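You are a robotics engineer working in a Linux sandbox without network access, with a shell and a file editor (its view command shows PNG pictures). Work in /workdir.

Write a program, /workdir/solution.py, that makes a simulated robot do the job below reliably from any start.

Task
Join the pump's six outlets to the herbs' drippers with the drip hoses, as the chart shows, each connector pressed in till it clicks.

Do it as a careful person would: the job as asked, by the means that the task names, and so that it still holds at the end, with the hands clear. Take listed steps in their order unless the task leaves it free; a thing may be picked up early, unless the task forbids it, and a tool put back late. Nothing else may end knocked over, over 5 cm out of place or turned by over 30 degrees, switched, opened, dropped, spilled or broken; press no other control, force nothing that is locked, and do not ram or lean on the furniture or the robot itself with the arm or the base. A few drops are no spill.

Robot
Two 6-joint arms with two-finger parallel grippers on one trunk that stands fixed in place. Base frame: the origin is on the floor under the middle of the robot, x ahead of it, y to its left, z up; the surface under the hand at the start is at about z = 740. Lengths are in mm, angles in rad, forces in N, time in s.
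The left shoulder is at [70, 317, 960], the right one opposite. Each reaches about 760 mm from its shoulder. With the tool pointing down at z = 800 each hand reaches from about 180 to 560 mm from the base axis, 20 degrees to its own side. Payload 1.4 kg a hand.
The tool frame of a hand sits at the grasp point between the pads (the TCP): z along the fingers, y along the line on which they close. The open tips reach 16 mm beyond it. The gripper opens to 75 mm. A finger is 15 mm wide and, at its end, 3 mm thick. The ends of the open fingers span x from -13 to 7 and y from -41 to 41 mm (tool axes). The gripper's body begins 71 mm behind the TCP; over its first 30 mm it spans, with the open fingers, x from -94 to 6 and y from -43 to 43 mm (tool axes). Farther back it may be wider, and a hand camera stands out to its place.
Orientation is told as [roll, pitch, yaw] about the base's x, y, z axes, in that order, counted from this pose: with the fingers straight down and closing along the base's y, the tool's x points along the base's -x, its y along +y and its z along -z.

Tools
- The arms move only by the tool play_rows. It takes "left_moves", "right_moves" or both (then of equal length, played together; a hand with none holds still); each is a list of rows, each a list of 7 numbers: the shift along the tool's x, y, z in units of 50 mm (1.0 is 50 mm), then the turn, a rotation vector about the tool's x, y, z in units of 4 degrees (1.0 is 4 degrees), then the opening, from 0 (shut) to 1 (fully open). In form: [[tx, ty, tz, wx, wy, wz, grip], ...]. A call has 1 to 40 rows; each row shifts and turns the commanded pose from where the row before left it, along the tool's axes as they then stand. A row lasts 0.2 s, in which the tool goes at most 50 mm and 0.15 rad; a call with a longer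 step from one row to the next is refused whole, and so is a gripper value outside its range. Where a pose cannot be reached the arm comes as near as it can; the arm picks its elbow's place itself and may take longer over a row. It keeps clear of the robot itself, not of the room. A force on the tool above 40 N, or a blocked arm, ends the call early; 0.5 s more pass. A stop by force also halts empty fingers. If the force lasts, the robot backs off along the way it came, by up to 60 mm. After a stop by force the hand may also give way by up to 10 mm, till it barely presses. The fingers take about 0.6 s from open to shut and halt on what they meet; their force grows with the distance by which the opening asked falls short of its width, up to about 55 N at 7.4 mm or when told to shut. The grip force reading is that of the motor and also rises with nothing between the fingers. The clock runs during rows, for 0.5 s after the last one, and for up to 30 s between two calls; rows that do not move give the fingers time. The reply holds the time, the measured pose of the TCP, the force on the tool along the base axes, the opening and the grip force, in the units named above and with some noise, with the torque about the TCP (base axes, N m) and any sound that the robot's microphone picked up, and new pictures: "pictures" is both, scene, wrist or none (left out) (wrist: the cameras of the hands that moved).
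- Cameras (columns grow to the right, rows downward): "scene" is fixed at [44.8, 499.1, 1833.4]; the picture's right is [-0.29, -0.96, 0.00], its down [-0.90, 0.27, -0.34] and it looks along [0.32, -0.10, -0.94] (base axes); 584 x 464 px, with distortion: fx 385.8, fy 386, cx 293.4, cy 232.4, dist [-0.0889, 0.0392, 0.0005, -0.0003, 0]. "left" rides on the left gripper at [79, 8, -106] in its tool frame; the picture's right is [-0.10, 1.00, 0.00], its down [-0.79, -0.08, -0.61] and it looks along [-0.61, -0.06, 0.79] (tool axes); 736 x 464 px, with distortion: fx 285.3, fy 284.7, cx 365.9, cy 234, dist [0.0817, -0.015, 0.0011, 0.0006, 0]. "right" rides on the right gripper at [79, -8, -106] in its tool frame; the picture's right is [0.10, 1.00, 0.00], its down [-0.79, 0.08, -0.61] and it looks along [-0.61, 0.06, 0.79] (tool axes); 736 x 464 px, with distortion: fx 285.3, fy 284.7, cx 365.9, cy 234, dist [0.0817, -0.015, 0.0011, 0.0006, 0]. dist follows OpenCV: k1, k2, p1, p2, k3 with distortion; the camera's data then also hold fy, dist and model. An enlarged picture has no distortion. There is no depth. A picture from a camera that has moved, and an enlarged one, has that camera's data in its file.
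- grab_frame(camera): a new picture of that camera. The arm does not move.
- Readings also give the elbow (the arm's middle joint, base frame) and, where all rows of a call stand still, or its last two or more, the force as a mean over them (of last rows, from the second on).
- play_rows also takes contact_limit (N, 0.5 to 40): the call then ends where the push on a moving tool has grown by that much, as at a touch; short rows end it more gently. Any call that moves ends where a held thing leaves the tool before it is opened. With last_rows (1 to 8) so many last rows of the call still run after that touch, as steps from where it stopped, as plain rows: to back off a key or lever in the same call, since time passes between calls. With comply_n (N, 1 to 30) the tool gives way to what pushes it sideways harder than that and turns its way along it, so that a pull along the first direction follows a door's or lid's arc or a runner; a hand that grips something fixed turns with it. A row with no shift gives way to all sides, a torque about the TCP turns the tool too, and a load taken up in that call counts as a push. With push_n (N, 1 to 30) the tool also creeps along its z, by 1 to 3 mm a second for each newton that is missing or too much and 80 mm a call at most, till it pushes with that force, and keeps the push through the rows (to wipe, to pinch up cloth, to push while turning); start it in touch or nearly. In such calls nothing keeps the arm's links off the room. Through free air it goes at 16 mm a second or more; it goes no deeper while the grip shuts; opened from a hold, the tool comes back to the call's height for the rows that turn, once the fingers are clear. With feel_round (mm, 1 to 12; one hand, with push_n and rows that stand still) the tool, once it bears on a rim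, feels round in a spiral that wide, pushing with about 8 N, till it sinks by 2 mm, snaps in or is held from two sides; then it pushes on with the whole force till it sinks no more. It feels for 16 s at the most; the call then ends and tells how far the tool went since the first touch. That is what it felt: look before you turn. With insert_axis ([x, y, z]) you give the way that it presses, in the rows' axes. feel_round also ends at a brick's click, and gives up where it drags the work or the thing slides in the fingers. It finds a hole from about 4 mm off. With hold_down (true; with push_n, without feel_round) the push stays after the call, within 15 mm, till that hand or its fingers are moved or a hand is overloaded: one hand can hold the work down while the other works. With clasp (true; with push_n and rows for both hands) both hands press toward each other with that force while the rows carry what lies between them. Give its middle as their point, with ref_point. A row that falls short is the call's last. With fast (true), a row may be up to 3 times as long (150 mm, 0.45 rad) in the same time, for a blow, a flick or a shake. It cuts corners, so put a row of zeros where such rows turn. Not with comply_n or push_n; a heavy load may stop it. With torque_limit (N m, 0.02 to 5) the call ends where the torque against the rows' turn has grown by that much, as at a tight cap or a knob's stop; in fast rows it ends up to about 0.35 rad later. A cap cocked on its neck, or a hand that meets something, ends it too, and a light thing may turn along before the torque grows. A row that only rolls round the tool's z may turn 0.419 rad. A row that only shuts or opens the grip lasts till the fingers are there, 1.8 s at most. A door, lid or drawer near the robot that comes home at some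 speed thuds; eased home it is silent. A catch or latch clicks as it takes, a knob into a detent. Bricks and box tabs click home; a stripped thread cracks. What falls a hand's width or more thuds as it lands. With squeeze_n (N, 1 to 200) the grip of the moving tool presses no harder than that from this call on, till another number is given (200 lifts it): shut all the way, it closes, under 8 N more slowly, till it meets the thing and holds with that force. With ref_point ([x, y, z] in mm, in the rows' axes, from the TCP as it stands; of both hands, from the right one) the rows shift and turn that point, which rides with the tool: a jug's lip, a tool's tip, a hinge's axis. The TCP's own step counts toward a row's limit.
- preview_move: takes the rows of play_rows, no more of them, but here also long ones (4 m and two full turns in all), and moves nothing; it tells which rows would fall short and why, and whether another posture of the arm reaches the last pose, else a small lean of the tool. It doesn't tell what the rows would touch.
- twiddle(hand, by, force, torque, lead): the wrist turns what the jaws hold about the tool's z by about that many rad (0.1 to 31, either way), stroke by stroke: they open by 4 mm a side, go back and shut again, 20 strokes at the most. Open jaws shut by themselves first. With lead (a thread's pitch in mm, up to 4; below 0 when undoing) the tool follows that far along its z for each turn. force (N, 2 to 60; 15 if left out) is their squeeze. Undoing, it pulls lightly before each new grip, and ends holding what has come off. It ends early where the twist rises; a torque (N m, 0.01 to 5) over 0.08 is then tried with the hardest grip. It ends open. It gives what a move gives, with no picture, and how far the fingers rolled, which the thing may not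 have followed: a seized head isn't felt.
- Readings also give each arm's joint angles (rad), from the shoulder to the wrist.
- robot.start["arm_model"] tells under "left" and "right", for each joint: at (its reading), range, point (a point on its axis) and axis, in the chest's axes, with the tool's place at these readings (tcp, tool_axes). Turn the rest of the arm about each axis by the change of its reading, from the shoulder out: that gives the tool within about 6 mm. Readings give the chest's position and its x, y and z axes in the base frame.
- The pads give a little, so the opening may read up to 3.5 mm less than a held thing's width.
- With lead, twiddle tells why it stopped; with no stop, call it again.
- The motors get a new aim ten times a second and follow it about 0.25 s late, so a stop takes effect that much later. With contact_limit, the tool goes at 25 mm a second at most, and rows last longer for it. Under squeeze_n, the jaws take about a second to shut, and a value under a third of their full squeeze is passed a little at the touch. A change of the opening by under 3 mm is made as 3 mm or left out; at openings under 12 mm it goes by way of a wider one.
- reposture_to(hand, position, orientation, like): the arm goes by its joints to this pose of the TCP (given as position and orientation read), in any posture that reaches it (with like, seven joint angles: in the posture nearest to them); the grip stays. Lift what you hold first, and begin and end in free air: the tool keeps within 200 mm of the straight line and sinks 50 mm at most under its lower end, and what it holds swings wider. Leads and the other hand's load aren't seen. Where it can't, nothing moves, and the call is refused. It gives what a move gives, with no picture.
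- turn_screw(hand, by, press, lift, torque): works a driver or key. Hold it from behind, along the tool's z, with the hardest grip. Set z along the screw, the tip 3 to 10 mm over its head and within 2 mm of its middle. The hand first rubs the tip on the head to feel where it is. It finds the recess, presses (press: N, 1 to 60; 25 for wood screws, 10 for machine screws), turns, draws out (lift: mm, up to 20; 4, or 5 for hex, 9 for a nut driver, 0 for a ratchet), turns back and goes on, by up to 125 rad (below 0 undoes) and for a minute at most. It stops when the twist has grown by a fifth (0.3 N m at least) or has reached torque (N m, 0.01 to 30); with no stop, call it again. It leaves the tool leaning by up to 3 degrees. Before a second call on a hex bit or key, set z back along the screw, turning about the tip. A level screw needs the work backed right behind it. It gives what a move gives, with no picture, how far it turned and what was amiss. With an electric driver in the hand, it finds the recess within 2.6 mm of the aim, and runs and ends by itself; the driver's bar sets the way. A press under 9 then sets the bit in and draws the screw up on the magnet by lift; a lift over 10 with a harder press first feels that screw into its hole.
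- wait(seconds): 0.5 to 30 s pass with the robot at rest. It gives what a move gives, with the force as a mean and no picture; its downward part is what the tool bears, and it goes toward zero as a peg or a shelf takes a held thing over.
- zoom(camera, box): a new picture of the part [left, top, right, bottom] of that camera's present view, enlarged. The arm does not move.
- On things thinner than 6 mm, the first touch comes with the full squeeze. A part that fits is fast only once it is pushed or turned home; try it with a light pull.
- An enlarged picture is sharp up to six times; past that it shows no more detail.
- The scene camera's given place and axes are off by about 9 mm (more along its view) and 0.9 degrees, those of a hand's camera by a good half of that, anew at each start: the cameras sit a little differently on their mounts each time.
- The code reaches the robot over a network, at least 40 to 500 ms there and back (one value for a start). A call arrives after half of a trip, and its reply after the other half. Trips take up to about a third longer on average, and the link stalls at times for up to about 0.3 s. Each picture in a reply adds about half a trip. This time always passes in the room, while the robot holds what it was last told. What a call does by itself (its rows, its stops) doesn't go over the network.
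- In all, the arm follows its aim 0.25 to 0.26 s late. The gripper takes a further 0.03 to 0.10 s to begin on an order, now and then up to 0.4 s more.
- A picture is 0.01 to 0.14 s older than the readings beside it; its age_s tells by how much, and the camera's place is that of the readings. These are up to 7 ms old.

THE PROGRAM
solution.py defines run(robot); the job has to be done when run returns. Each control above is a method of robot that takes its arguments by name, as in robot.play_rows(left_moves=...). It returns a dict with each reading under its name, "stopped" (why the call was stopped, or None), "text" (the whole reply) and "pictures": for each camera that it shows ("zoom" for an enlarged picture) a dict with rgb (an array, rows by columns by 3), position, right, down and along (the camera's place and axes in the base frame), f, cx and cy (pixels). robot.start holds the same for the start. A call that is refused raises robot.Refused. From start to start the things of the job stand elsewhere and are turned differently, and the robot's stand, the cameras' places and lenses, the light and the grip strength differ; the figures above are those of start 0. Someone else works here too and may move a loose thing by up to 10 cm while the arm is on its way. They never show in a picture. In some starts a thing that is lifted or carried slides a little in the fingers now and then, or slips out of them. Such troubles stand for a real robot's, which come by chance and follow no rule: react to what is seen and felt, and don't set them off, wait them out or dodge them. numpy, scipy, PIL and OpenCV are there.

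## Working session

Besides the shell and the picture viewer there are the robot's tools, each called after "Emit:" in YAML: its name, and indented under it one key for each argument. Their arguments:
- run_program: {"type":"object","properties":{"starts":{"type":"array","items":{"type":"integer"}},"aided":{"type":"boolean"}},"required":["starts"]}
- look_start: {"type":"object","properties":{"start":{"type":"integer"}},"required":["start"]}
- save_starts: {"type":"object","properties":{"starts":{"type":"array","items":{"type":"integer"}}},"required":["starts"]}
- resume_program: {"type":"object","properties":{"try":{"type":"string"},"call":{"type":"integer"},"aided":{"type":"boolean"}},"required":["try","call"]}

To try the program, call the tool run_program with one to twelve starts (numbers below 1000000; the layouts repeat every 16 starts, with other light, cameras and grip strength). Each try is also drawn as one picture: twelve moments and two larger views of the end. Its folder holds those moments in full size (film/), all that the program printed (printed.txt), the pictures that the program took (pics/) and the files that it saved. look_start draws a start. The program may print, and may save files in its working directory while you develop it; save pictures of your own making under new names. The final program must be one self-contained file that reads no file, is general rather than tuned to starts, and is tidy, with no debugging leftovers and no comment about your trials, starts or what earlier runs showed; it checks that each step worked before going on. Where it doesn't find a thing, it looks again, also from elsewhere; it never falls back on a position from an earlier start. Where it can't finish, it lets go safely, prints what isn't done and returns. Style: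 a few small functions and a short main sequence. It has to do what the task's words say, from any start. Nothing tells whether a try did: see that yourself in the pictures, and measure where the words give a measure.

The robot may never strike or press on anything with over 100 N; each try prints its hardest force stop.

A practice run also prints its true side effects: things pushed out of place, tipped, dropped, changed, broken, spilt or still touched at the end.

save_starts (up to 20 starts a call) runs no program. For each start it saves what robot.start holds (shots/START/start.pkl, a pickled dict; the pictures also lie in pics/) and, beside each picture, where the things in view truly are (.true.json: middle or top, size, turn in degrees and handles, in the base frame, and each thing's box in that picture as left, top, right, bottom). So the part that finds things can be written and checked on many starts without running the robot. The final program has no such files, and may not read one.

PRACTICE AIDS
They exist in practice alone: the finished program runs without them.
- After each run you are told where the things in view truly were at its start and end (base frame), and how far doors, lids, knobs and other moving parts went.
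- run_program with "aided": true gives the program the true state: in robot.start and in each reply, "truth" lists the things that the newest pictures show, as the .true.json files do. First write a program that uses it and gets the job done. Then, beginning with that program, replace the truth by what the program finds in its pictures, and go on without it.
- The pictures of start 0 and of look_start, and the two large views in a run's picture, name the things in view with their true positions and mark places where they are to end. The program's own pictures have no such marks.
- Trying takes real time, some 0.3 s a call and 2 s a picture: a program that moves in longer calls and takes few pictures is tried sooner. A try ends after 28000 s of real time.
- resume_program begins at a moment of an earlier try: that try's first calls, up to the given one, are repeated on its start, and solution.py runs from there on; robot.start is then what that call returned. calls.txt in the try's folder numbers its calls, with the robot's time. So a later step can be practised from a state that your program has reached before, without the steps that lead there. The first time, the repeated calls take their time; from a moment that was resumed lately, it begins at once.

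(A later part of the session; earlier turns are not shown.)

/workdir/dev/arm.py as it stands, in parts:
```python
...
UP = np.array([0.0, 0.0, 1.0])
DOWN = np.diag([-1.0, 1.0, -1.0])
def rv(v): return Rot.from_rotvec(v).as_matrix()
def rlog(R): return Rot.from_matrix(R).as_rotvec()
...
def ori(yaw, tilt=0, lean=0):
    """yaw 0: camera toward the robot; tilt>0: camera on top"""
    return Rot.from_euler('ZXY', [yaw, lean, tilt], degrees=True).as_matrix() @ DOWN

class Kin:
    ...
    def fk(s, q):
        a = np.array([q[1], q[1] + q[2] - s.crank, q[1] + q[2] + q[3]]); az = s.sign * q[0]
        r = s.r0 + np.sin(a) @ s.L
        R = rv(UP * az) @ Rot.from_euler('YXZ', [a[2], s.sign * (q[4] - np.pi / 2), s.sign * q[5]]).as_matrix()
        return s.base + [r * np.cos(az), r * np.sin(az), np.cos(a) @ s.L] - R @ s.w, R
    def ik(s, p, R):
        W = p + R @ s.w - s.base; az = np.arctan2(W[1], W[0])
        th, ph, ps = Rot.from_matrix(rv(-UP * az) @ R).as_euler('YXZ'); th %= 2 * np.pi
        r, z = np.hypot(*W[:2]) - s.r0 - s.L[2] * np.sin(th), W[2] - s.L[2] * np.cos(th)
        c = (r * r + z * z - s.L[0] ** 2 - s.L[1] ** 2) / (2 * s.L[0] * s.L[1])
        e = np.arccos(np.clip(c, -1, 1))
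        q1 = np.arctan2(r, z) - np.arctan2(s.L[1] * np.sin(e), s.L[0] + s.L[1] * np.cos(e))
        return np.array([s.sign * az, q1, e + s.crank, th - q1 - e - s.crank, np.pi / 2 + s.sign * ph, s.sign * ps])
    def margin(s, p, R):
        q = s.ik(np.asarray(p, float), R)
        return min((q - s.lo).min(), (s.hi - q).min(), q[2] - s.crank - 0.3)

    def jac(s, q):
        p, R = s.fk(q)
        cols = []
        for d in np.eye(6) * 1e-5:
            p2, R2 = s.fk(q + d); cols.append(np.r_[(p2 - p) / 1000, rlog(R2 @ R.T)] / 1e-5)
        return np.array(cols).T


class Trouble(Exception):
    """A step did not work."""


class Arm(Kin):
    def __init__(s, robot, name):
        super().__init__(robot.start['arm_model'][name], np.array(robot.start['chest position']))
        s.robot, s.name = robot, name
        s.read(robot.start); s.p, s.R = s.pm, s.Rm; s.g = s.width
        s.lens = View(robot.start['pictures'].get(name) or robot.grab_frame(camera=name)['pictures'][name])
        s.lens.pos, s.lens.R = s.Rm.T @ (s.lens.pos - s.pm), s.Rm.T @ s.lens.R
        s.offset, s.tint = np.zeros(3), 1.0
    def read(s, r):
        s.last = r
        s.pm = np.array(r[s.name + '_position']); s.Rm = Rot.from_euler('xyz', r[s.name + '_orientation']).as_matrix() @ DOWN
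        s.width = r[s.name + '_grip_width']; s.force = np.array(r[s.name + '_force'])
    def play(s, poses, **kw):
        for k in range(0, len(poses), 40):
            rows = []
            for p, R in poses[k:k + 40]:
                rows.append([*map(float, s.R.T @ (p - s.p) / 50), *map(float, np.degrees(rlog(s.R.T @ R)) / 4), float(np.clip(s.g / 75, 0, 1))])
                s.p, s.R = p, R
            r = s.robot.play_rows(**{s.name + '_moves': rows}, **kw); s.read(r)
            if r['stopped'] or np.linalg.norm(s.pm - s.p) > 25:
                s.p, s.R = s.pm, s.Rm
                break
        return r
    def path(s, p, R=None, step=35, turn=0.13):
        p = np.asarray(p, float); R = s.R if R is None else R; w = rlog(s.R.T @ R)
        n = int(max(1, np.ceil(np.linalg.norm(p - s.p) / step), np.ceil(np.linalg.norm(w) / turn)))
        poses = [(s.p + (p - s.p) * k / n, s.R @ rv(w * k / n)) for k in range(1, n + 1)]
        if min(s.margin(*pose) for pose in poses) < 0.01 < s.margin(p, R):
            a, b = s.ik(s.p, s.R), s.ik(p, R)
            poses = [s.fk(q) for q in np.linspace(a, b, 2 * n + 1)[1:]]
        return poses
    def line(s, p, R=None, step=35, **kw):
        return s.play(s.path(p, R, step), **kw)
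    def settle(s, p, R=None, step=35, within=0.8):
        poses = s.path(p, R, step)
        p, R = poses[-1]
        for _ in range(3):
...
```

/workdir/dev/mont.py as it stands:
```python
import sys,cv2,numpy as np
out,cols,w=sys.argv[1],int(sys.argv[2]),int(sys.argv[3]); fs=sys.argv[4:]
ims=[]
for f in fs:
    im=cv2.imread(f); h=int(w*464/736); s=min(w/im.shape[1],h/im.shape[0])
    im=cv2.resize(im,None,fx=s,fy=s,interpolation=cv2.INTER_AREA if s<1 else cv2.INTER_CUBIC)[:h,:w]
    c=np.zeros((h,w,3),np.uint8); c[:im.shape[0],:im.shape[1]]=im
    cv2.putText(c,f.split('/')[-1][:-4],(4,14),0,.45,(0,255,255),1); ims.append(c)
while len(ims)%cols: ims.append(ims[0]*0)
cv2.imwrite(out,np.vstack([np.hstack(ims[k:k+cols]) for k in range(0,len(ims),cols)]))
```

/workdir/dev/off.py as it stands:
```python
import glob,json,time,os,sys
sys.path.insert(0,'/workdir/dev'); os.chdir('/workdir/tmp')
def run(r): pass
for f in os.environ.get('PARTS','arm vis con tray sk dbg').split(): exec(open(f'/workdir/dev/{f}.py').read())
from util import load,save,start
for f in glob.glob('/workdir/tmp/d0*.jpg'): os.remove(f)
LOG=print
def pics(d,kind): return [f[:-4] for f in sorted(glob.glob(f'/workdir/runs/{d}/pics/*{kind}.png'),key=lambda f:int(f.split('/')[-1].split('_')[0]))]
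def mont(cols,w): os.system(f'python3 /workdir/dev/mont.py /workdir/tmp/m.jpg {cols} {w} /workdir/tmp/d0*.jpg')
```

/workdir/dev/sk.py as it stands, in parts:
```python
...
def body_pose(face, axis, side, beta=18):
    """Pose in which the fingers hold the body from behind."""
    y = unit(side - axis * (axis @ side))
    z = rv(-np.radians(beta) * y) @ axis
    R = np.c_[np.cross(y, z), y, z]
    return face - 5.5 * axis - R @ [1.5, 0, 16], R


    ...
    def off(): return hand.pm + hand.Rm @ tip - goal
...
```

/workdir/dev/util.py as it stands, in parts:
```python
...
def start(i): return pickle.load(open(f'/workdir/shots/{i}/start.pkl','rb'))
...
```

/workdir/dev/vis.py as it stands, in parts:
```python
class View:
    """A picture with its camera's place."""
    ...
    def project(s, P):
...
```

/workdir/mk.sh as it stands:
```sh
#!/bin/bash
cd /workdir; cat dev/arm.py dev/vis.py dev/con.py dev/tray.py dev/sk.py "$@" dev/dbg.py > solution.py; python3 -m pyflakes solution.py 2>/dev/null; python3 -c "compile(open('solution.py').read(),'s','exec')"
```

View /workdir/runs/012_start3/film.png

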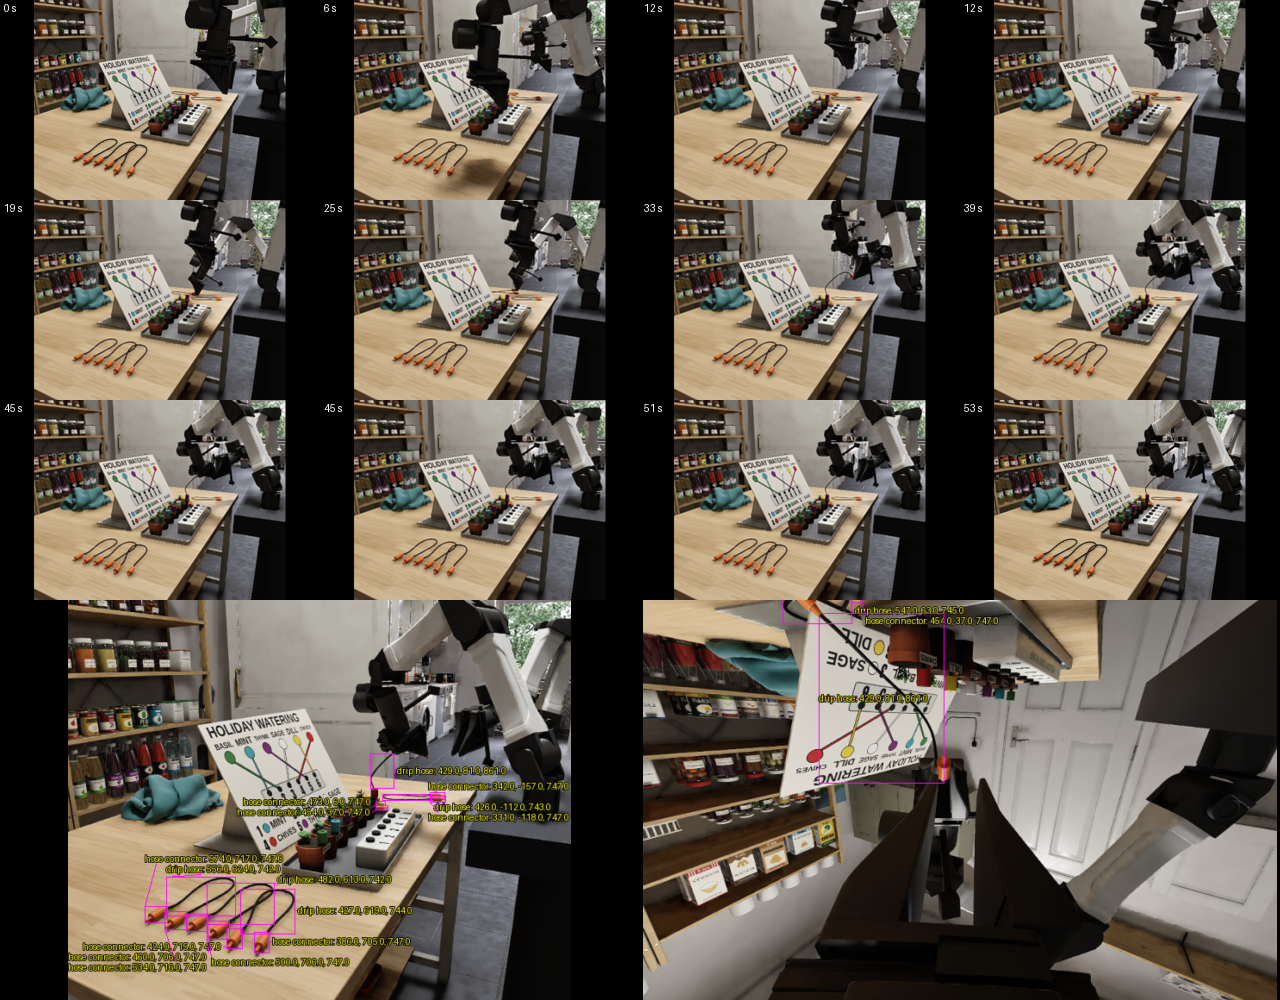

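```bash
cd /workdir && cat > dev/t9.py <<'E'
exec(open('/workdir/dev/off.py').read())
s=start(3); K={n:Kin(s['arm_model'][n],np.array(s['chest position'])) for n in ('left','right')}
L,Rr=K['left'],K['right']
held=np.array([-8.,0,17]),np.array([np.sin(np.radians(120)),0,np.cos(np.radians(120))])
def m(P,yaw,ang):
    R=ori(yaw,ang-120); p=P-R@held[0]; ax=R@held[1]; pl,Rl=body_pose(P,ax,R[:,1])
    return min(Rr.margin(p,R),L.margin(pl,Rl),L.margin(pl-70*Rl@[-.3,0,1],Rl))
for z in (900,940):
  print('z',z)
  for y in range(-150,351,50):
    print(y,end=': ')
    for x in (250,300,350,400,450):
        b=max((m(np.array([x,y,z]),yaw,a),yaw,a) for yaw in range(10,111,10) for a in (20,30,40,50))
        print(f'{x}:{b[0]:.2f} y{b[1]} a{b[2]}',end=' | ')
    print()
print('left lay')
for y in range(-150,151,50):
    print(y,[ (x,[round(L.margin((x,y,z),ori(-90,t)),2) for z,t in ((1000,0),(880,0),(880,20))]) for x in (300,380,460)])
print('right pick yaw90')
for y in range(-250,51,50):
    print(y,[ (x,[round(Rr.margin((x,y,760),ori(yaw,-32)),2) for yaw in (0,60,90,120)]) for x in (250,300,380,460,520)])
E
python3 dev/t9.py | sed 's/np.float64//g; s/[()]//g'
```

```text
z 900
-150: 250:-0.02 y60 a50 | 300:0.10 y60 a50 | 350:0.08 y60 a50 | 400:-0.01 y70 a50 | 450:-0.27 y90 a50 | 
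-100: 250:-0.04 y60 a50 | 300:0.09 y60 a50 | 350:0.17 y60 a50 | 400:0.19 y70 a50 | 450:0.04 y80 a50 | 
-50: 250:0.05 y40 a50 | 300:0.16 y60 a50 | 350:0.22 y70 a50 | 400:0.23 y70 a50 | 450:0.14 y80 a50 | 
0: 250:0.17 y70 a50 | 300:0.27 y70 a50 | 350:0.35 y70 a50 | 400:0.21 y70 a50 | 450:0.25 y80 a50 | 
50: 250:0.32 y70 a50 | 300:0.36 y70 a50 | 350:0.29 y80 a50 | 400:0.34 y80 a50 | 450:0.22 y80 a50 | 
100: 250:0.36 y80 a50 | 300:0.38 y80 a50 | 350:0.34 y80 a50 | 400:0.28 y90 a50 | 450:0.31 y90 a50 | 
150: 250:0.31 y90 a50 | 300:0.36 y90 a50 | 350:0.36 y90 a50 | 400:0.33 y90 a50 | 450:0.26 y90 a50 | 
200: 250:0.26 y110 a50 | 300:0.32 y100 a50 | 350:0.36 y100 a50 | 400:0.37 y100 a50 | 450:0.33 y100 a50 | 
250: 250:0.17 y110 a40 | 300:0.28 y110 a50 | 350:0.36 y110 a50 | 400:0.32 y110 a40 | 450:0.22 y100 a50 | 
300: 250:0.14 y110 a30 | 300:0.21 y110 a40 | 350:0.26 y110 a40 | 400:0.23 y110 a30 | 450:0.11 y100 a30 | 
350: 250:0.14 y80 a20 | 300:0.18 y110 a30 | 350:0.20 y110 a30 | 400:0.12 y90 a20 | 450:0.01 y80 a20 | 
z 940
-150: 250:0.08 y50 a50 | 300:0.14 y60 a50 | 350:0.02 y70 a50 | 400:-0.12 y80 a50 | 450:-0.27 y90 a50 | 
-100: 250:0.11 y60 a50 | 300:0.18 y60 a50 | 350:0.11 y70 a50 | 400:-0.01 y70 a50 | 450:-0.18 y90 a50 | 
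-50: 250:0.15 y60 a50 | 300:0.17 y60 a50 | 350:0.22 y70 a50 | 400:0.08 y80 a50 | 450:0.08 y80 a50 | 
0: 250:0.23 y60 a50 | 300:0.27 y70 a50 | 350:0.19 y70 a50 | 400:0.20 y80 a50 | 450:0.09 y80 a50 | 
50: 250:0.25 y70 a50 | 300:0.22 y80 a50 | 350:0.28 y80 a50 | 400:0.19 y80 a50 | 450:0.17 y90 a50 | 
100: 250:0.22 y80 a50 | 300:0.22 y80 a50 | 350:0.25 y90 a50 | 400:0.27 y90 a50 | 450:0.19 y90 a50 | 
150: 250:0.20 y100 a50 | 300:0.22 y100 a50 | 350:0.23 y100 a50 | 400:0.24 y100 a50 | 450:0.24 y100 a50 | 
200: 250:0.11 y110 a40 | 300:0.23 y110 a50 | 350:0.23 y110 a50 | 400:0.21 y100 a50 | 450:0.17 y100 a50 | 
250: 250:0.02 y110 a40 | 300:0.12 y110 a50 | 350:0.19 y110 a50 | 400:0.19 y110 a50 | 450:0.06 y100 a50 | 
300: 250:-0.02 y110 a30 | 300:0.05 y110 a40 | 350:0.10 y110 a40 | 400:0.06 y110 a30 | 450:-0.07 y100 a30 | 
350: 250:-0.02 y90 a20 | 300:0.02 y110 a30 | 350:0.04 y110 a30 | 400:-0.03 y100 a20 | 450:-0.16 y90 a20 | 
left lay
-150 [300, [-0.3, -0.3, -0.33], 380, [-0.3, -0.3, -0.3], 460, [-0.3, -0.3, -0.3]]
-100 [300, [-0.32, -0.0, -0.34], 380, [-0.3, -0.3, -0.31], 460, [-0.3, -0.3, -0.3]]
-50 [300, [-0.36, 0.3, -0.36], 380, [-0.32, -0.08, -0.32], 460, [-0.3, -0.3, -0.3]]
0 [300, [-0.07, 0.42, -0.02], 380, [-0.35, 0.26, -0.32], 460, [-0.3, -0.3, -0.3]]
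50 [300, [0.04, 0.51, 0.16], 380, [-0.14, 0.38, -0.01], 460, [-0.33, 0.12, -0.3]]
100 [300, [0.1, 0.57, 0.28], 380, [-0.01, 0.46, 0.17], 460, [-0.35, 0.27, -0.15]]
150 [300, [0.13, 0.6, 0.38], 380, [0.05, 0.52, 0.29], 460, [-0.2, 0.35, 0.1]]
right pick yaw90
-250 [250, [0.04, 0.16, 0.36, -0.08], 300, [0.22, 0.36, 0.48, -0.08], 380, [0.54, 0.7, 0.49, -0.09], 460, [0.89, 1.06, 0.49, -0.09], 520, [1.18, 1.06, 0.49, -0.1]]
-200 [250, [0.15, 0.16, 0.34, 0.17], 300, [0.3, 0.36, 0.55, 0.12], 380, [0.6, 0.7, 0.67, 0.07], 460, [0.94, 1.08, 0.63, 0.03], 520, [1.24, 1.1, 0.61, 0.02]]
-150 [250, [0.3, 0.23, 0.37, 0.41], 300, [0.43, 0.41, 0.57, 0.32], 380, [0.7, 0.74, 0.84, 0.22], 460, [1.03, 1.11, 0.77, 0.16], 520, [1.19, 1.07, 0.74, 0.13]]
-100 [250, [0.47, 0.35, 0.46, 0.61], 300, [0.59, 0.51, 0.65, 0.5], 380, [0.84, 0.82, 0.99, 0.37], 460, [1.15, 1.18, 0.9, 0.29], 520, [1.07, 1.0, 0.72, 0.19]]
-50 [250, [0.67, 0.49, 0.58, 0.77], 300, [0.77, 0.64, 0.76, 0.65], 380, [1.0, 0.93, 1.07, 0.51], 460, [1.2, 1.22, 1.02, 0.4], 520, [0.9, 0.89, 0.6, -0.12]]
0 [250, [0.88, 0.67, 0.74, 0.89], 300, [0.98, 0.8, 0.9, 0.77], 380, [1.13, 1.08, 1.1, 0.62], 460, [1.01, 1.08, 0.88, 0.48], 520, [0.68, 0.73, 0.42, -0.3]]
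50 [250, [0.93, 0.86, 0.92, 0.99], 300, [1.05, 0.99, 1.07, 0.88], 380, [1.09, 1.26, 1.13, 0.73], 460, [0.76, 0.89, 0.69, 0.19], 520, [0.37, 0.5, 0.1, -0.3]]
```

```bash
cd /workdir
mkdir -p dev/old && cp dev/*.py dev/old/ && python3 - <<'E'
s=open('dev/arm.py').read()
i=s.index("    def jac(s, q):")
s=s[:i].rstrip()+'''


class Trouble(Exception):
    """A step did not work."""


class Arm(Kin):
    def __init__(s, robot, name):
        super().__init__(robot.start['arm_model'][name], np.array(robot.start['chest position']))
        s.robot, s.name = robot, name
        s.read(robot.start); s.p, s.R = s.pm, s.Rm; s.g = s.width
        s.lens = View(robot.start['pictures'].get(name) or robot.grab_frame(camera=name)['pictures'][name])
        s.lens.pos, s.lens.R = s.Rm.T @ (s.lens.pos - s.pm), s.Rm.T @ s.lens.R
        s.offset, s.tint, s.held = np.zeros(3), 1.0, None

    def read(s, r):
        s.pm = np.array(r[s.name + '_position']); s.Rm = Rot.from_euler('xyz', r[s.name + '_orientation']).as_matrix() @ DOWN
        s.width = r[s.name + '_grip_width']; s.force = np.array(r[s.name + '_force'])

    def row(s, p, R):
        row = np.r_[s.R.T @ (p - s.p) / 50, np.degrees(rlog(s.R.T @ R)) / 4, np.clip(s.g / 75, 0, 1)]
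        s.p, s.R = p, R
        return row.tolist()

    def steps(s, p, R, step):
        return int(max(np.linalg.norm(p - s.p) / step, np.linalg.norm(rlog(s.R.T @ R)) / 0.12) - 1e-6) + 1

    def path(s, p, R, n):
        w = rlog(s.R.T @ R)
        return [(s.p + (p - s.p) * k / n, s.R @ rv(w * k / n)) for k in range(1, n + 1)]

    def line(s, p, R=None, step=35):
        R = s.R if R is None else R
        poses = s.path(p, R, s.steps(p, R, step))
        if min(s.margin(*pose) for pose in poses) < 0.01 < s.margin(p, R):
            a, b = s.ik(s.p, s.R), s.ik(p, R)
            poses = [s.fk(q) for q in np.linspace(a, b, int(np.abs(b - a).sum() / 0.08) + 2)]
        return play({s: poses})

    def settle(s, p, R=None, step=35, within=0.8):
        s.line(p, R, step)
        for _ in range(3):
            if np.linalg.norm(s.pm - p) < within:
                break
            play({s: [(p + 0.15 * k * UP, s.R) for k in (1, 2, 3, 2, 1, 0)]})

    def grip(s, g):
        s.g = g
        if g:
            s.held = None
        return play({s: [(s.p, s.R)] * 2})

    def look(s):
        return View(s.robot.grab_frame(camera=s.name)['pictures'][s.name], s.Rm @ s.offset, s.tint)

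    def zoom(s, P, radius):
        X = s.Rm.T @ (P - s.pm) - s.offset
        size = np.array(s.lens.rgb.shape[1::-1])
        half = size * np.clip(radius * s.lens.f[1] / ((X - s.lens.pos) @ s.lens.R[:, 2]) / size[1], 1 / 12, 0.45)
        mid = np.clip(s.lens.project(X), half, size - half)
        r = s.robot.zoom(camera=s.name, box=[int(x) for x in np.r_[mid - half, mid + half]])
        if s.name + '_position' in r: s.read(r)
        return View(r['pictures']['zoom'], s.Rm @ s.offset, s.tint)

    def to_tool(s, face, axis): return s.Rm.T @ (face - s.pm), s.Rm.T @ axis
    def to_base(s, face, axis): return s.pm + s.Rm @ face, s.Rm @ axis


def play(plans):
    """Take each hand through its poses; raises Trouble if that is cut short or something is lost on the way."""
    first = next(iter(plans))
    for k in range(0, len(plans[first]), 40):
        reply = first.robot.play_rows(**{hand.name + '_moves': [hand.row(*pose) for pose in poses[k:k + 40]] for hand, poses in plans.items()})
        trouble = reply['stopped']
        for hand in plans:
            hand.read(reply)
            if reply['stopped'] or np.linalg.norm(hand.pm - hand.p) > 25:
                hand.p, hand.R = hand.pm, hand.Rm
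                trouble = trouble or f'the {hand.name} hand fell short'
            if hand.held and hand.width < 1.5:
                hand.held, trouble = None, f'a connector slipped from the {hand.name} hand'
        if trouble:
            raise Trouble(trouble)
    return reply
'''
open('dev/arm.py','w').write(s)
E
grep -h -o "stopped[^|]*\|out of reach[^']*\|The [a-z]* arm[^']*" runs/*/log.txt runs/*/printed.txt 2>/dev/null | cut -c1-250 | sort | uniq -c | sort -rn | head -20; sed -n 95,175p runs/017_start3/log.txt | cut -c1-150
```

```text
      3 out of reach, approached as far as the arm can: row 2 (row 2: the arm would meet the robot
      3 out of reach, approached as far as the arm can: row 1 (row 1: the arm would meet the robot
      2 stopped', 'text', 'time', 'left_position', 'left_orientation', 'left_force', 'left_wrist_torque', 'left_grip_width', 'left_finger_force', 'left_joint angles', 'left_elbow', 'right_position', 'right_orientation', 'right_force', 'right_wrist_torque', '
      2 stopped in row 10 (left hand): the force on the tool changed by as much as was asked; the commanded pose now lies on the row's line, as far along as the tool got ["stopped in row 10 (left hand): the force on the tool changed by as much as was asked; 
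      1 stopped in row 6 (left hand): the force on the tool changed by as much as was asked; the commanded pose now lies on the row's line, as far along as the tool got ["stopped in row 6 (left hand): the force on the tool changed by as much as was asked; th
      1 stopped in row 3 (left hand): the force on the tool passed its limit at 45 N (the readings are from after the stop); the commanded pose is now the mea ['stops so far: 1, the hardest at 45 N']
      1 stopped in row 2 (left hand): the force on the tool passed its limit at 48 N (the readings ['stops so far: 1, the hardest at 48 N']
      1 stopped in row 1 (left hand): the force on the tool passed its limit at 46 N (the readings are from after the stop); the commanded pose is now the mea ['stops so far: 2, the hardest at 46 N']
      1 out of reach, approached as far as the arm can: row 8 (row 8: the arm would meet the robot
      1 out of reach, approached as far as the arm can: row 8 (row 8: joint 4 at its end (1 is at the shoulder); short by 8.0 mm and 0.052 rad)
      1 out of reach, approached as far as the arm can: row 2 (row 2: joint 4 at its end (1 is at the shoulder); short by 14.0 mm and 0.0 rad)
      1 out of reach, approached as far as the arm can: row 13 (row 13: joint 4 at its end (1 is at the shoulder); short by 31.0 mm and 0.017 rad)
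[75]    at [ 0.34 -0.35 -3.64] 5.5
[76] L t 124.8 1 cmd [419.5 385.5 835.7] err [-2.5 -0.   4.9] [-0.2 -0.1  0.4] F [-0.8 -0.7  6. ] w 12.7  
[76]    at [-0.46  0.2  -5.04] 4.8
[77] L t 125.9 2 cmd [419.9 384.2 880.7] err [-1.8 -0.6  1.5] [-0.2  0.2  0.1] F [-0.6 -0.7 -1. ] w 12.7  
[78] L t 127.3 4 cmd [348.6 301.  863.9] err [ 0.1 -2.   3.4] [-0.3 -0.1 -0. ] F [ 3.  -0.5 -0.1] w 12.7  
[79] L t 128.8 4 cmd [348.3 302.  831. ] err [-0.4 -2.2  3.6] [-0.3 -0.1  0.2] F [ 0.4 -1.2  1.9] w 12.7  
[81] socket 2 [351.84 306.59 788.89] [0.41 0.14 0.  ] 0.8769818413642992
[82] L t 131.3 6 cmd [349.9 306.6 821.1] err [-1.6 -1.3  2.2] [-0.1 -0.1  0.4] F [-0.3 -1.1  0.2] w 12.7  
[83] L t 132.1 1 cmd [350.4 307.1 820.8] err [-1.9 -0.5  2. ] [-0.1 -0.   0.4] F [-0.2 -0.6  1.1] w 12.7  
[84] L t 133.0 1 cmd [350.9 307.1 820.5] err [-2.4 -0.5  2.3] [-0.1 -0.   0.4] F [0.2 0.3 0.9] w 12.7  
[85] L t 133.9 1 cmd [351.4 307.1 820.2] err [-2.5 -0.7  1.6] [-0.1 -0.   0.4] F [-1.1 -0.2  0.1] w 12.7  
[86] L t 134.7 1 cmd [351.7 307.2 819.9] err [-2.8 -0.2  1.9] [-0.1 -0.   0.4] F [-0.8  0.4  0.1] w 12.7  
[87] L t 135.6 1 cmd [352.  307.1 819.6] err [-1.7  0.4  1.2] [-0.  -0.   0.5] F [-1.7 -1.3  0.4] w 12.7  
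[88] L t 136.5 1 cmd [351.9 306.8 819.7] err [-1.6  0.7  1.1] [-0.  -0.   0.5] F [-1.1  0.3 -0.5] w 12.7  
[89] L t 137.4 1 cmd [351.7 306.5 819.7] err [-1.4  1.   1.1] [-0.  -0.   0.5] F [-1.1 -0.8 -0.3] w 12.7  
[90] L t 138.3 1 cmd [351.5 306.2 819.8] err [-2.1  0.6  0.7] [-0.   0.2  0.3] F [ 1.4  1.  -0.1] w 12.7  
[90] poke from [-0.53  0.13  0.86]
[91] L t 139.7 4 cmd [351.5 306.3 816.8] err [-2.3  0.2  2.5] [-0.   0.   0.2] F [-2.4  1.1  5.9] w 12.7  
[91]    at [-0.67 -0.17 -0.34] 6.0
[92] L t 140.6 1 cmd [351.5 306.3 815.6] err [-2.4  0.3  3.5] [-0.   0.1  0.2] F [-4.5  0.6  8.8] w 12.7  
[92]    at [-0.8  -0.07 -0.54] 8.9
[93] L t 141.5 1 cmd [351.5 306.3 814.4] err [-2.4  0.4  4.6] [-0.   0.1  0.2] F [-4.3 -0.6  9.4] w 12.7  
[93]    at [-0.8   0.03 -0.64] 9.5
[94] missed by [-2.13  2.1   0.08] 0.7334671846856188 goal shift [ 1.34 -2.07 -0.72]
[95] L t 143.0 3 cmd [351.5 306.2 819.4] err [-1.4  0.7  1. ] [-0.   0.   0.3] F [-0.1 -0.4 -0.2] w 12.7  
[96] L t 144.1 2 cmd [350.8 305.2 821.1] err [-1.   0.3  1.2] [-0.1 -0.1  0.2] F [ 0.6  1.1 -1.4] w 12.7  
[97] L t 144.9 1 cmd [351.1 305.  820.8] err [-1.3  0.5  1.5] [-0.1 -0.1  0.2] F [ 0.3  0.4 -1. ] w 12.7  
[98] L t 145.8 1 cmd [351.5 304.9 820.5] err [-1.7  0.6  1.8] [-0.1 -0.1  0.2] F [ 0.6  0.  -1.4] w 12.7  
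[99] L t 146.7 1 cmd [351.8 304.8 820.2] err [-1.7  0.3  2.1] [-0.1 -0.1  0.2] F [-1.2  0.1  0.7] w 12.7  
[100] L t 147.6 1 cmd [352.  304.9 819.9] err [-1.9  0.2  2.4] [-0.1 -0.1  0.2] F [-0.2  1.6  0.1] w 12.7  
[101] L t 148.4 1 cmd [352.3 304.9 819.6] err [-2.1  0.   1.5] [-0.1  0.   0.3] F [-0.4  0.5  0.1] w 12.7  
[102] L t 149.3 1 cmd [352.5 305.  819.3] err [-2.1  0.7  1.8] [-0.1  0.   0.4] F [-1.7  0.  -0.7] w 12.7  
[103] L t 150.1 1 cmd [352.6 304.8 819. ] err [-2.2  0.4  2.1] [-0.1  0.   0.3] F [-0.7  1.1  0.5] w 12.7  
[103] poke from [-0.41 -0.03  1.51]
[104] L t 151.6 4 cmd [352.6 304.9 816. ] err [-1.8  0.5  1.9] [-0.1  0.   0.3] F [-1.  -0.2  0.2] w 12.7  
[104]    at [-0.01  0.17 -1.69] -0.3
[105] L t 152.5 1 cmd [352.6 305.  814.8] err [-1.6  0.6  2.2] [-0.1 -0.1  0.4] F [-0.2 -0.8  3.7] w 12.7  
[105]    at [ 0.25  0.34 -2.58] 3.3
[106] L t 153.4 1 cmd [352.6 305.  813.6] err [-2.2 -0.2  2. ] [-0.2  0.1  0.3] F [-2.3  0.1  5.4] w 12.7  
[106]    at [-0.44 -0.49 -3.99] 4.9
[107] L t 154.2 1 cmd [352.6 305.  812.4] err [-2.3 -0.1  2. ] [-0.2  0.   0.3] F [-1.   0.8  6.6] w 12.7  
[107]    at [-0.51 -0.39 -5.19] 6.1
[108] L t 155.3 2 cmd [350.3 305.  811.4] err [-0.1 -0.3  2.7] [-0.2 -0.2  0.3] F [0.1 0.8 7.8] w 12.7  
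[109] L t 156.1 1 cmd [350.3 305.  810.2] err [-0.2 -0.3  3.8] [-0.1 -0.4  0.3] F [1.  0.3 5.7] w 12.7  
[109] press [-0.46 -0.53 -5.57] [1.  0.3 5.7] {}
[110] L t 157.0 1 cmd [350.2 305.1 809. ] err [0.2 0.2 4.6] [-0.1 -0.4  0.4] F [-2.1  0.7  9.4] w 12.7  
[110] press [-0.19  0.07 -5.97] [-2.1  0.7  9.4] {}
[111] L t 157.9 1 cmd [350.2 305.1 807.8] err [-0.2 -0.3  4.6] [-0.1 -0.5  0.3] F [-1.2 -0.1 12.3] w 12.7  
[111] press [-0.53 -0.46 -7.16] [-1.2 -0.1 12.3] {}
[112] L t 158.8 1 cmd [350.2 305.1 806.6] err [-0.  -0.6  4.9] [-0.1 -0.4  0.3] F [-4.  -0.3 14.6] w 12.7  
[112] press [-0.39 -0.76 -8.07] [-4.  -0.3 14.6] {}
[113] L t 159.7 1 cmd [350.2 305.2 805.4] err [-0.   0.1  6.2] [-0.1 -0.4  0.4] F [-4.2 -1.  15.7] w 12.7  
[113] press [-0.39  0.07 -7.97] [-4.2 -1.  15.7] {}
[114] L t 160.5 1 cmd [350.2 305.2 804.2] err [-0.1 -0.4  6.9] [-0.1 -0.4  0.3] F [-3.6  0.  20. ] w 12.7  
[114] press [-0.49 -0.43 -8.47] [-3.6  0.  20. ] {}
[115] L t 161.4 1 cmd [350.2 305.2 803. ] err [-0.2 -0.6  6.8] [-0.  -0.4  0.2] F [-3.1  0.2 19.9] w 12.7  
[115] press [-0.59 -0.61 -9.77] [-3.1  0.2 19.9] {}
[116] L t 162.2 1 cmd [350.2 305.3 801.8] err [-0.2  0.   8. ] [-0.  -0.4  0.4] F [-4.3 -0.4 22. ] w 12.7  
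[116] press [-0.59  0.1  -9.77] [-4.3 -0.4 22. ] {}
[117] L t 163.1 1 cmd [350.2 305.3 800.6] err [-0.3 -0.3  8.9] [-0.  -0.4  0.2] F [-4.6 -0.6 25.4] w 12.7  
[117] press [ -0.69  -0.21 -10.07] [-4.6 -0.6 25.4] {}
[118] L t 164.0 1 cmd [350.2 305.3 799.4] err [-1.   0.6  8.7] [-0.  -0.2  0.4] F [-4.9 -0.1 27.3] w 12.7  
[118] press [ -1.48   0.7  -11.48] [-4.9 -0.1 27.3] {}
[119] L t 164.8 1 cmd [350.1 305.4 798.2] err [-1.7 -0.1  8.8] [-0.   0.2  0.3] F [-4.3  0.5 27.8] w 12.7  
[119] press [ -2.47   0.1  -12.59] [-4.3  0.5 27.8] {}
[120] L t 165.7 1 cmd [350.1 305.4 797. ] err [-1.9 -0.3  9.4] [-0.  -0.1  0.3] F [-5.4 -0.5 32.7] w 12.7  
[120] press [ -2.55  -0.1  -13.18] [-5.4 -0.5 32.7] {}
[121] L t 166.6 1 cmd [350.1 305.4 795.8] err [-2.4 -0.2  9.9] [-0.  -0.   0.3] F [-6.4  0.  34. ] w 12.7  
[121] press [ -3.08  -0.   -13.88] [-6.4  0.  34. ] {}
[125] L t 169.1 5 cmd [350.7 305.5 808.6] err [0.1 0.1 2. ] [-0.1 -0.7  0.4] F [-1.4 -0.3 -2.6] w 12.7  
[126] L t 170.3 2 cmd [350.7 305.5 808.6] err [-0.9 -0.1  2. ] [-0.  -0.4  0.4] F [-0.4  0.8  0.1] w 25.7  
[129] L t 171.9 2 cmd [351.1 304.4 848.6] err [-3.3  0.7  2.8] [-0.   0.   0.5] F [ 0.   0.2 -0.5] w 25.7  
```

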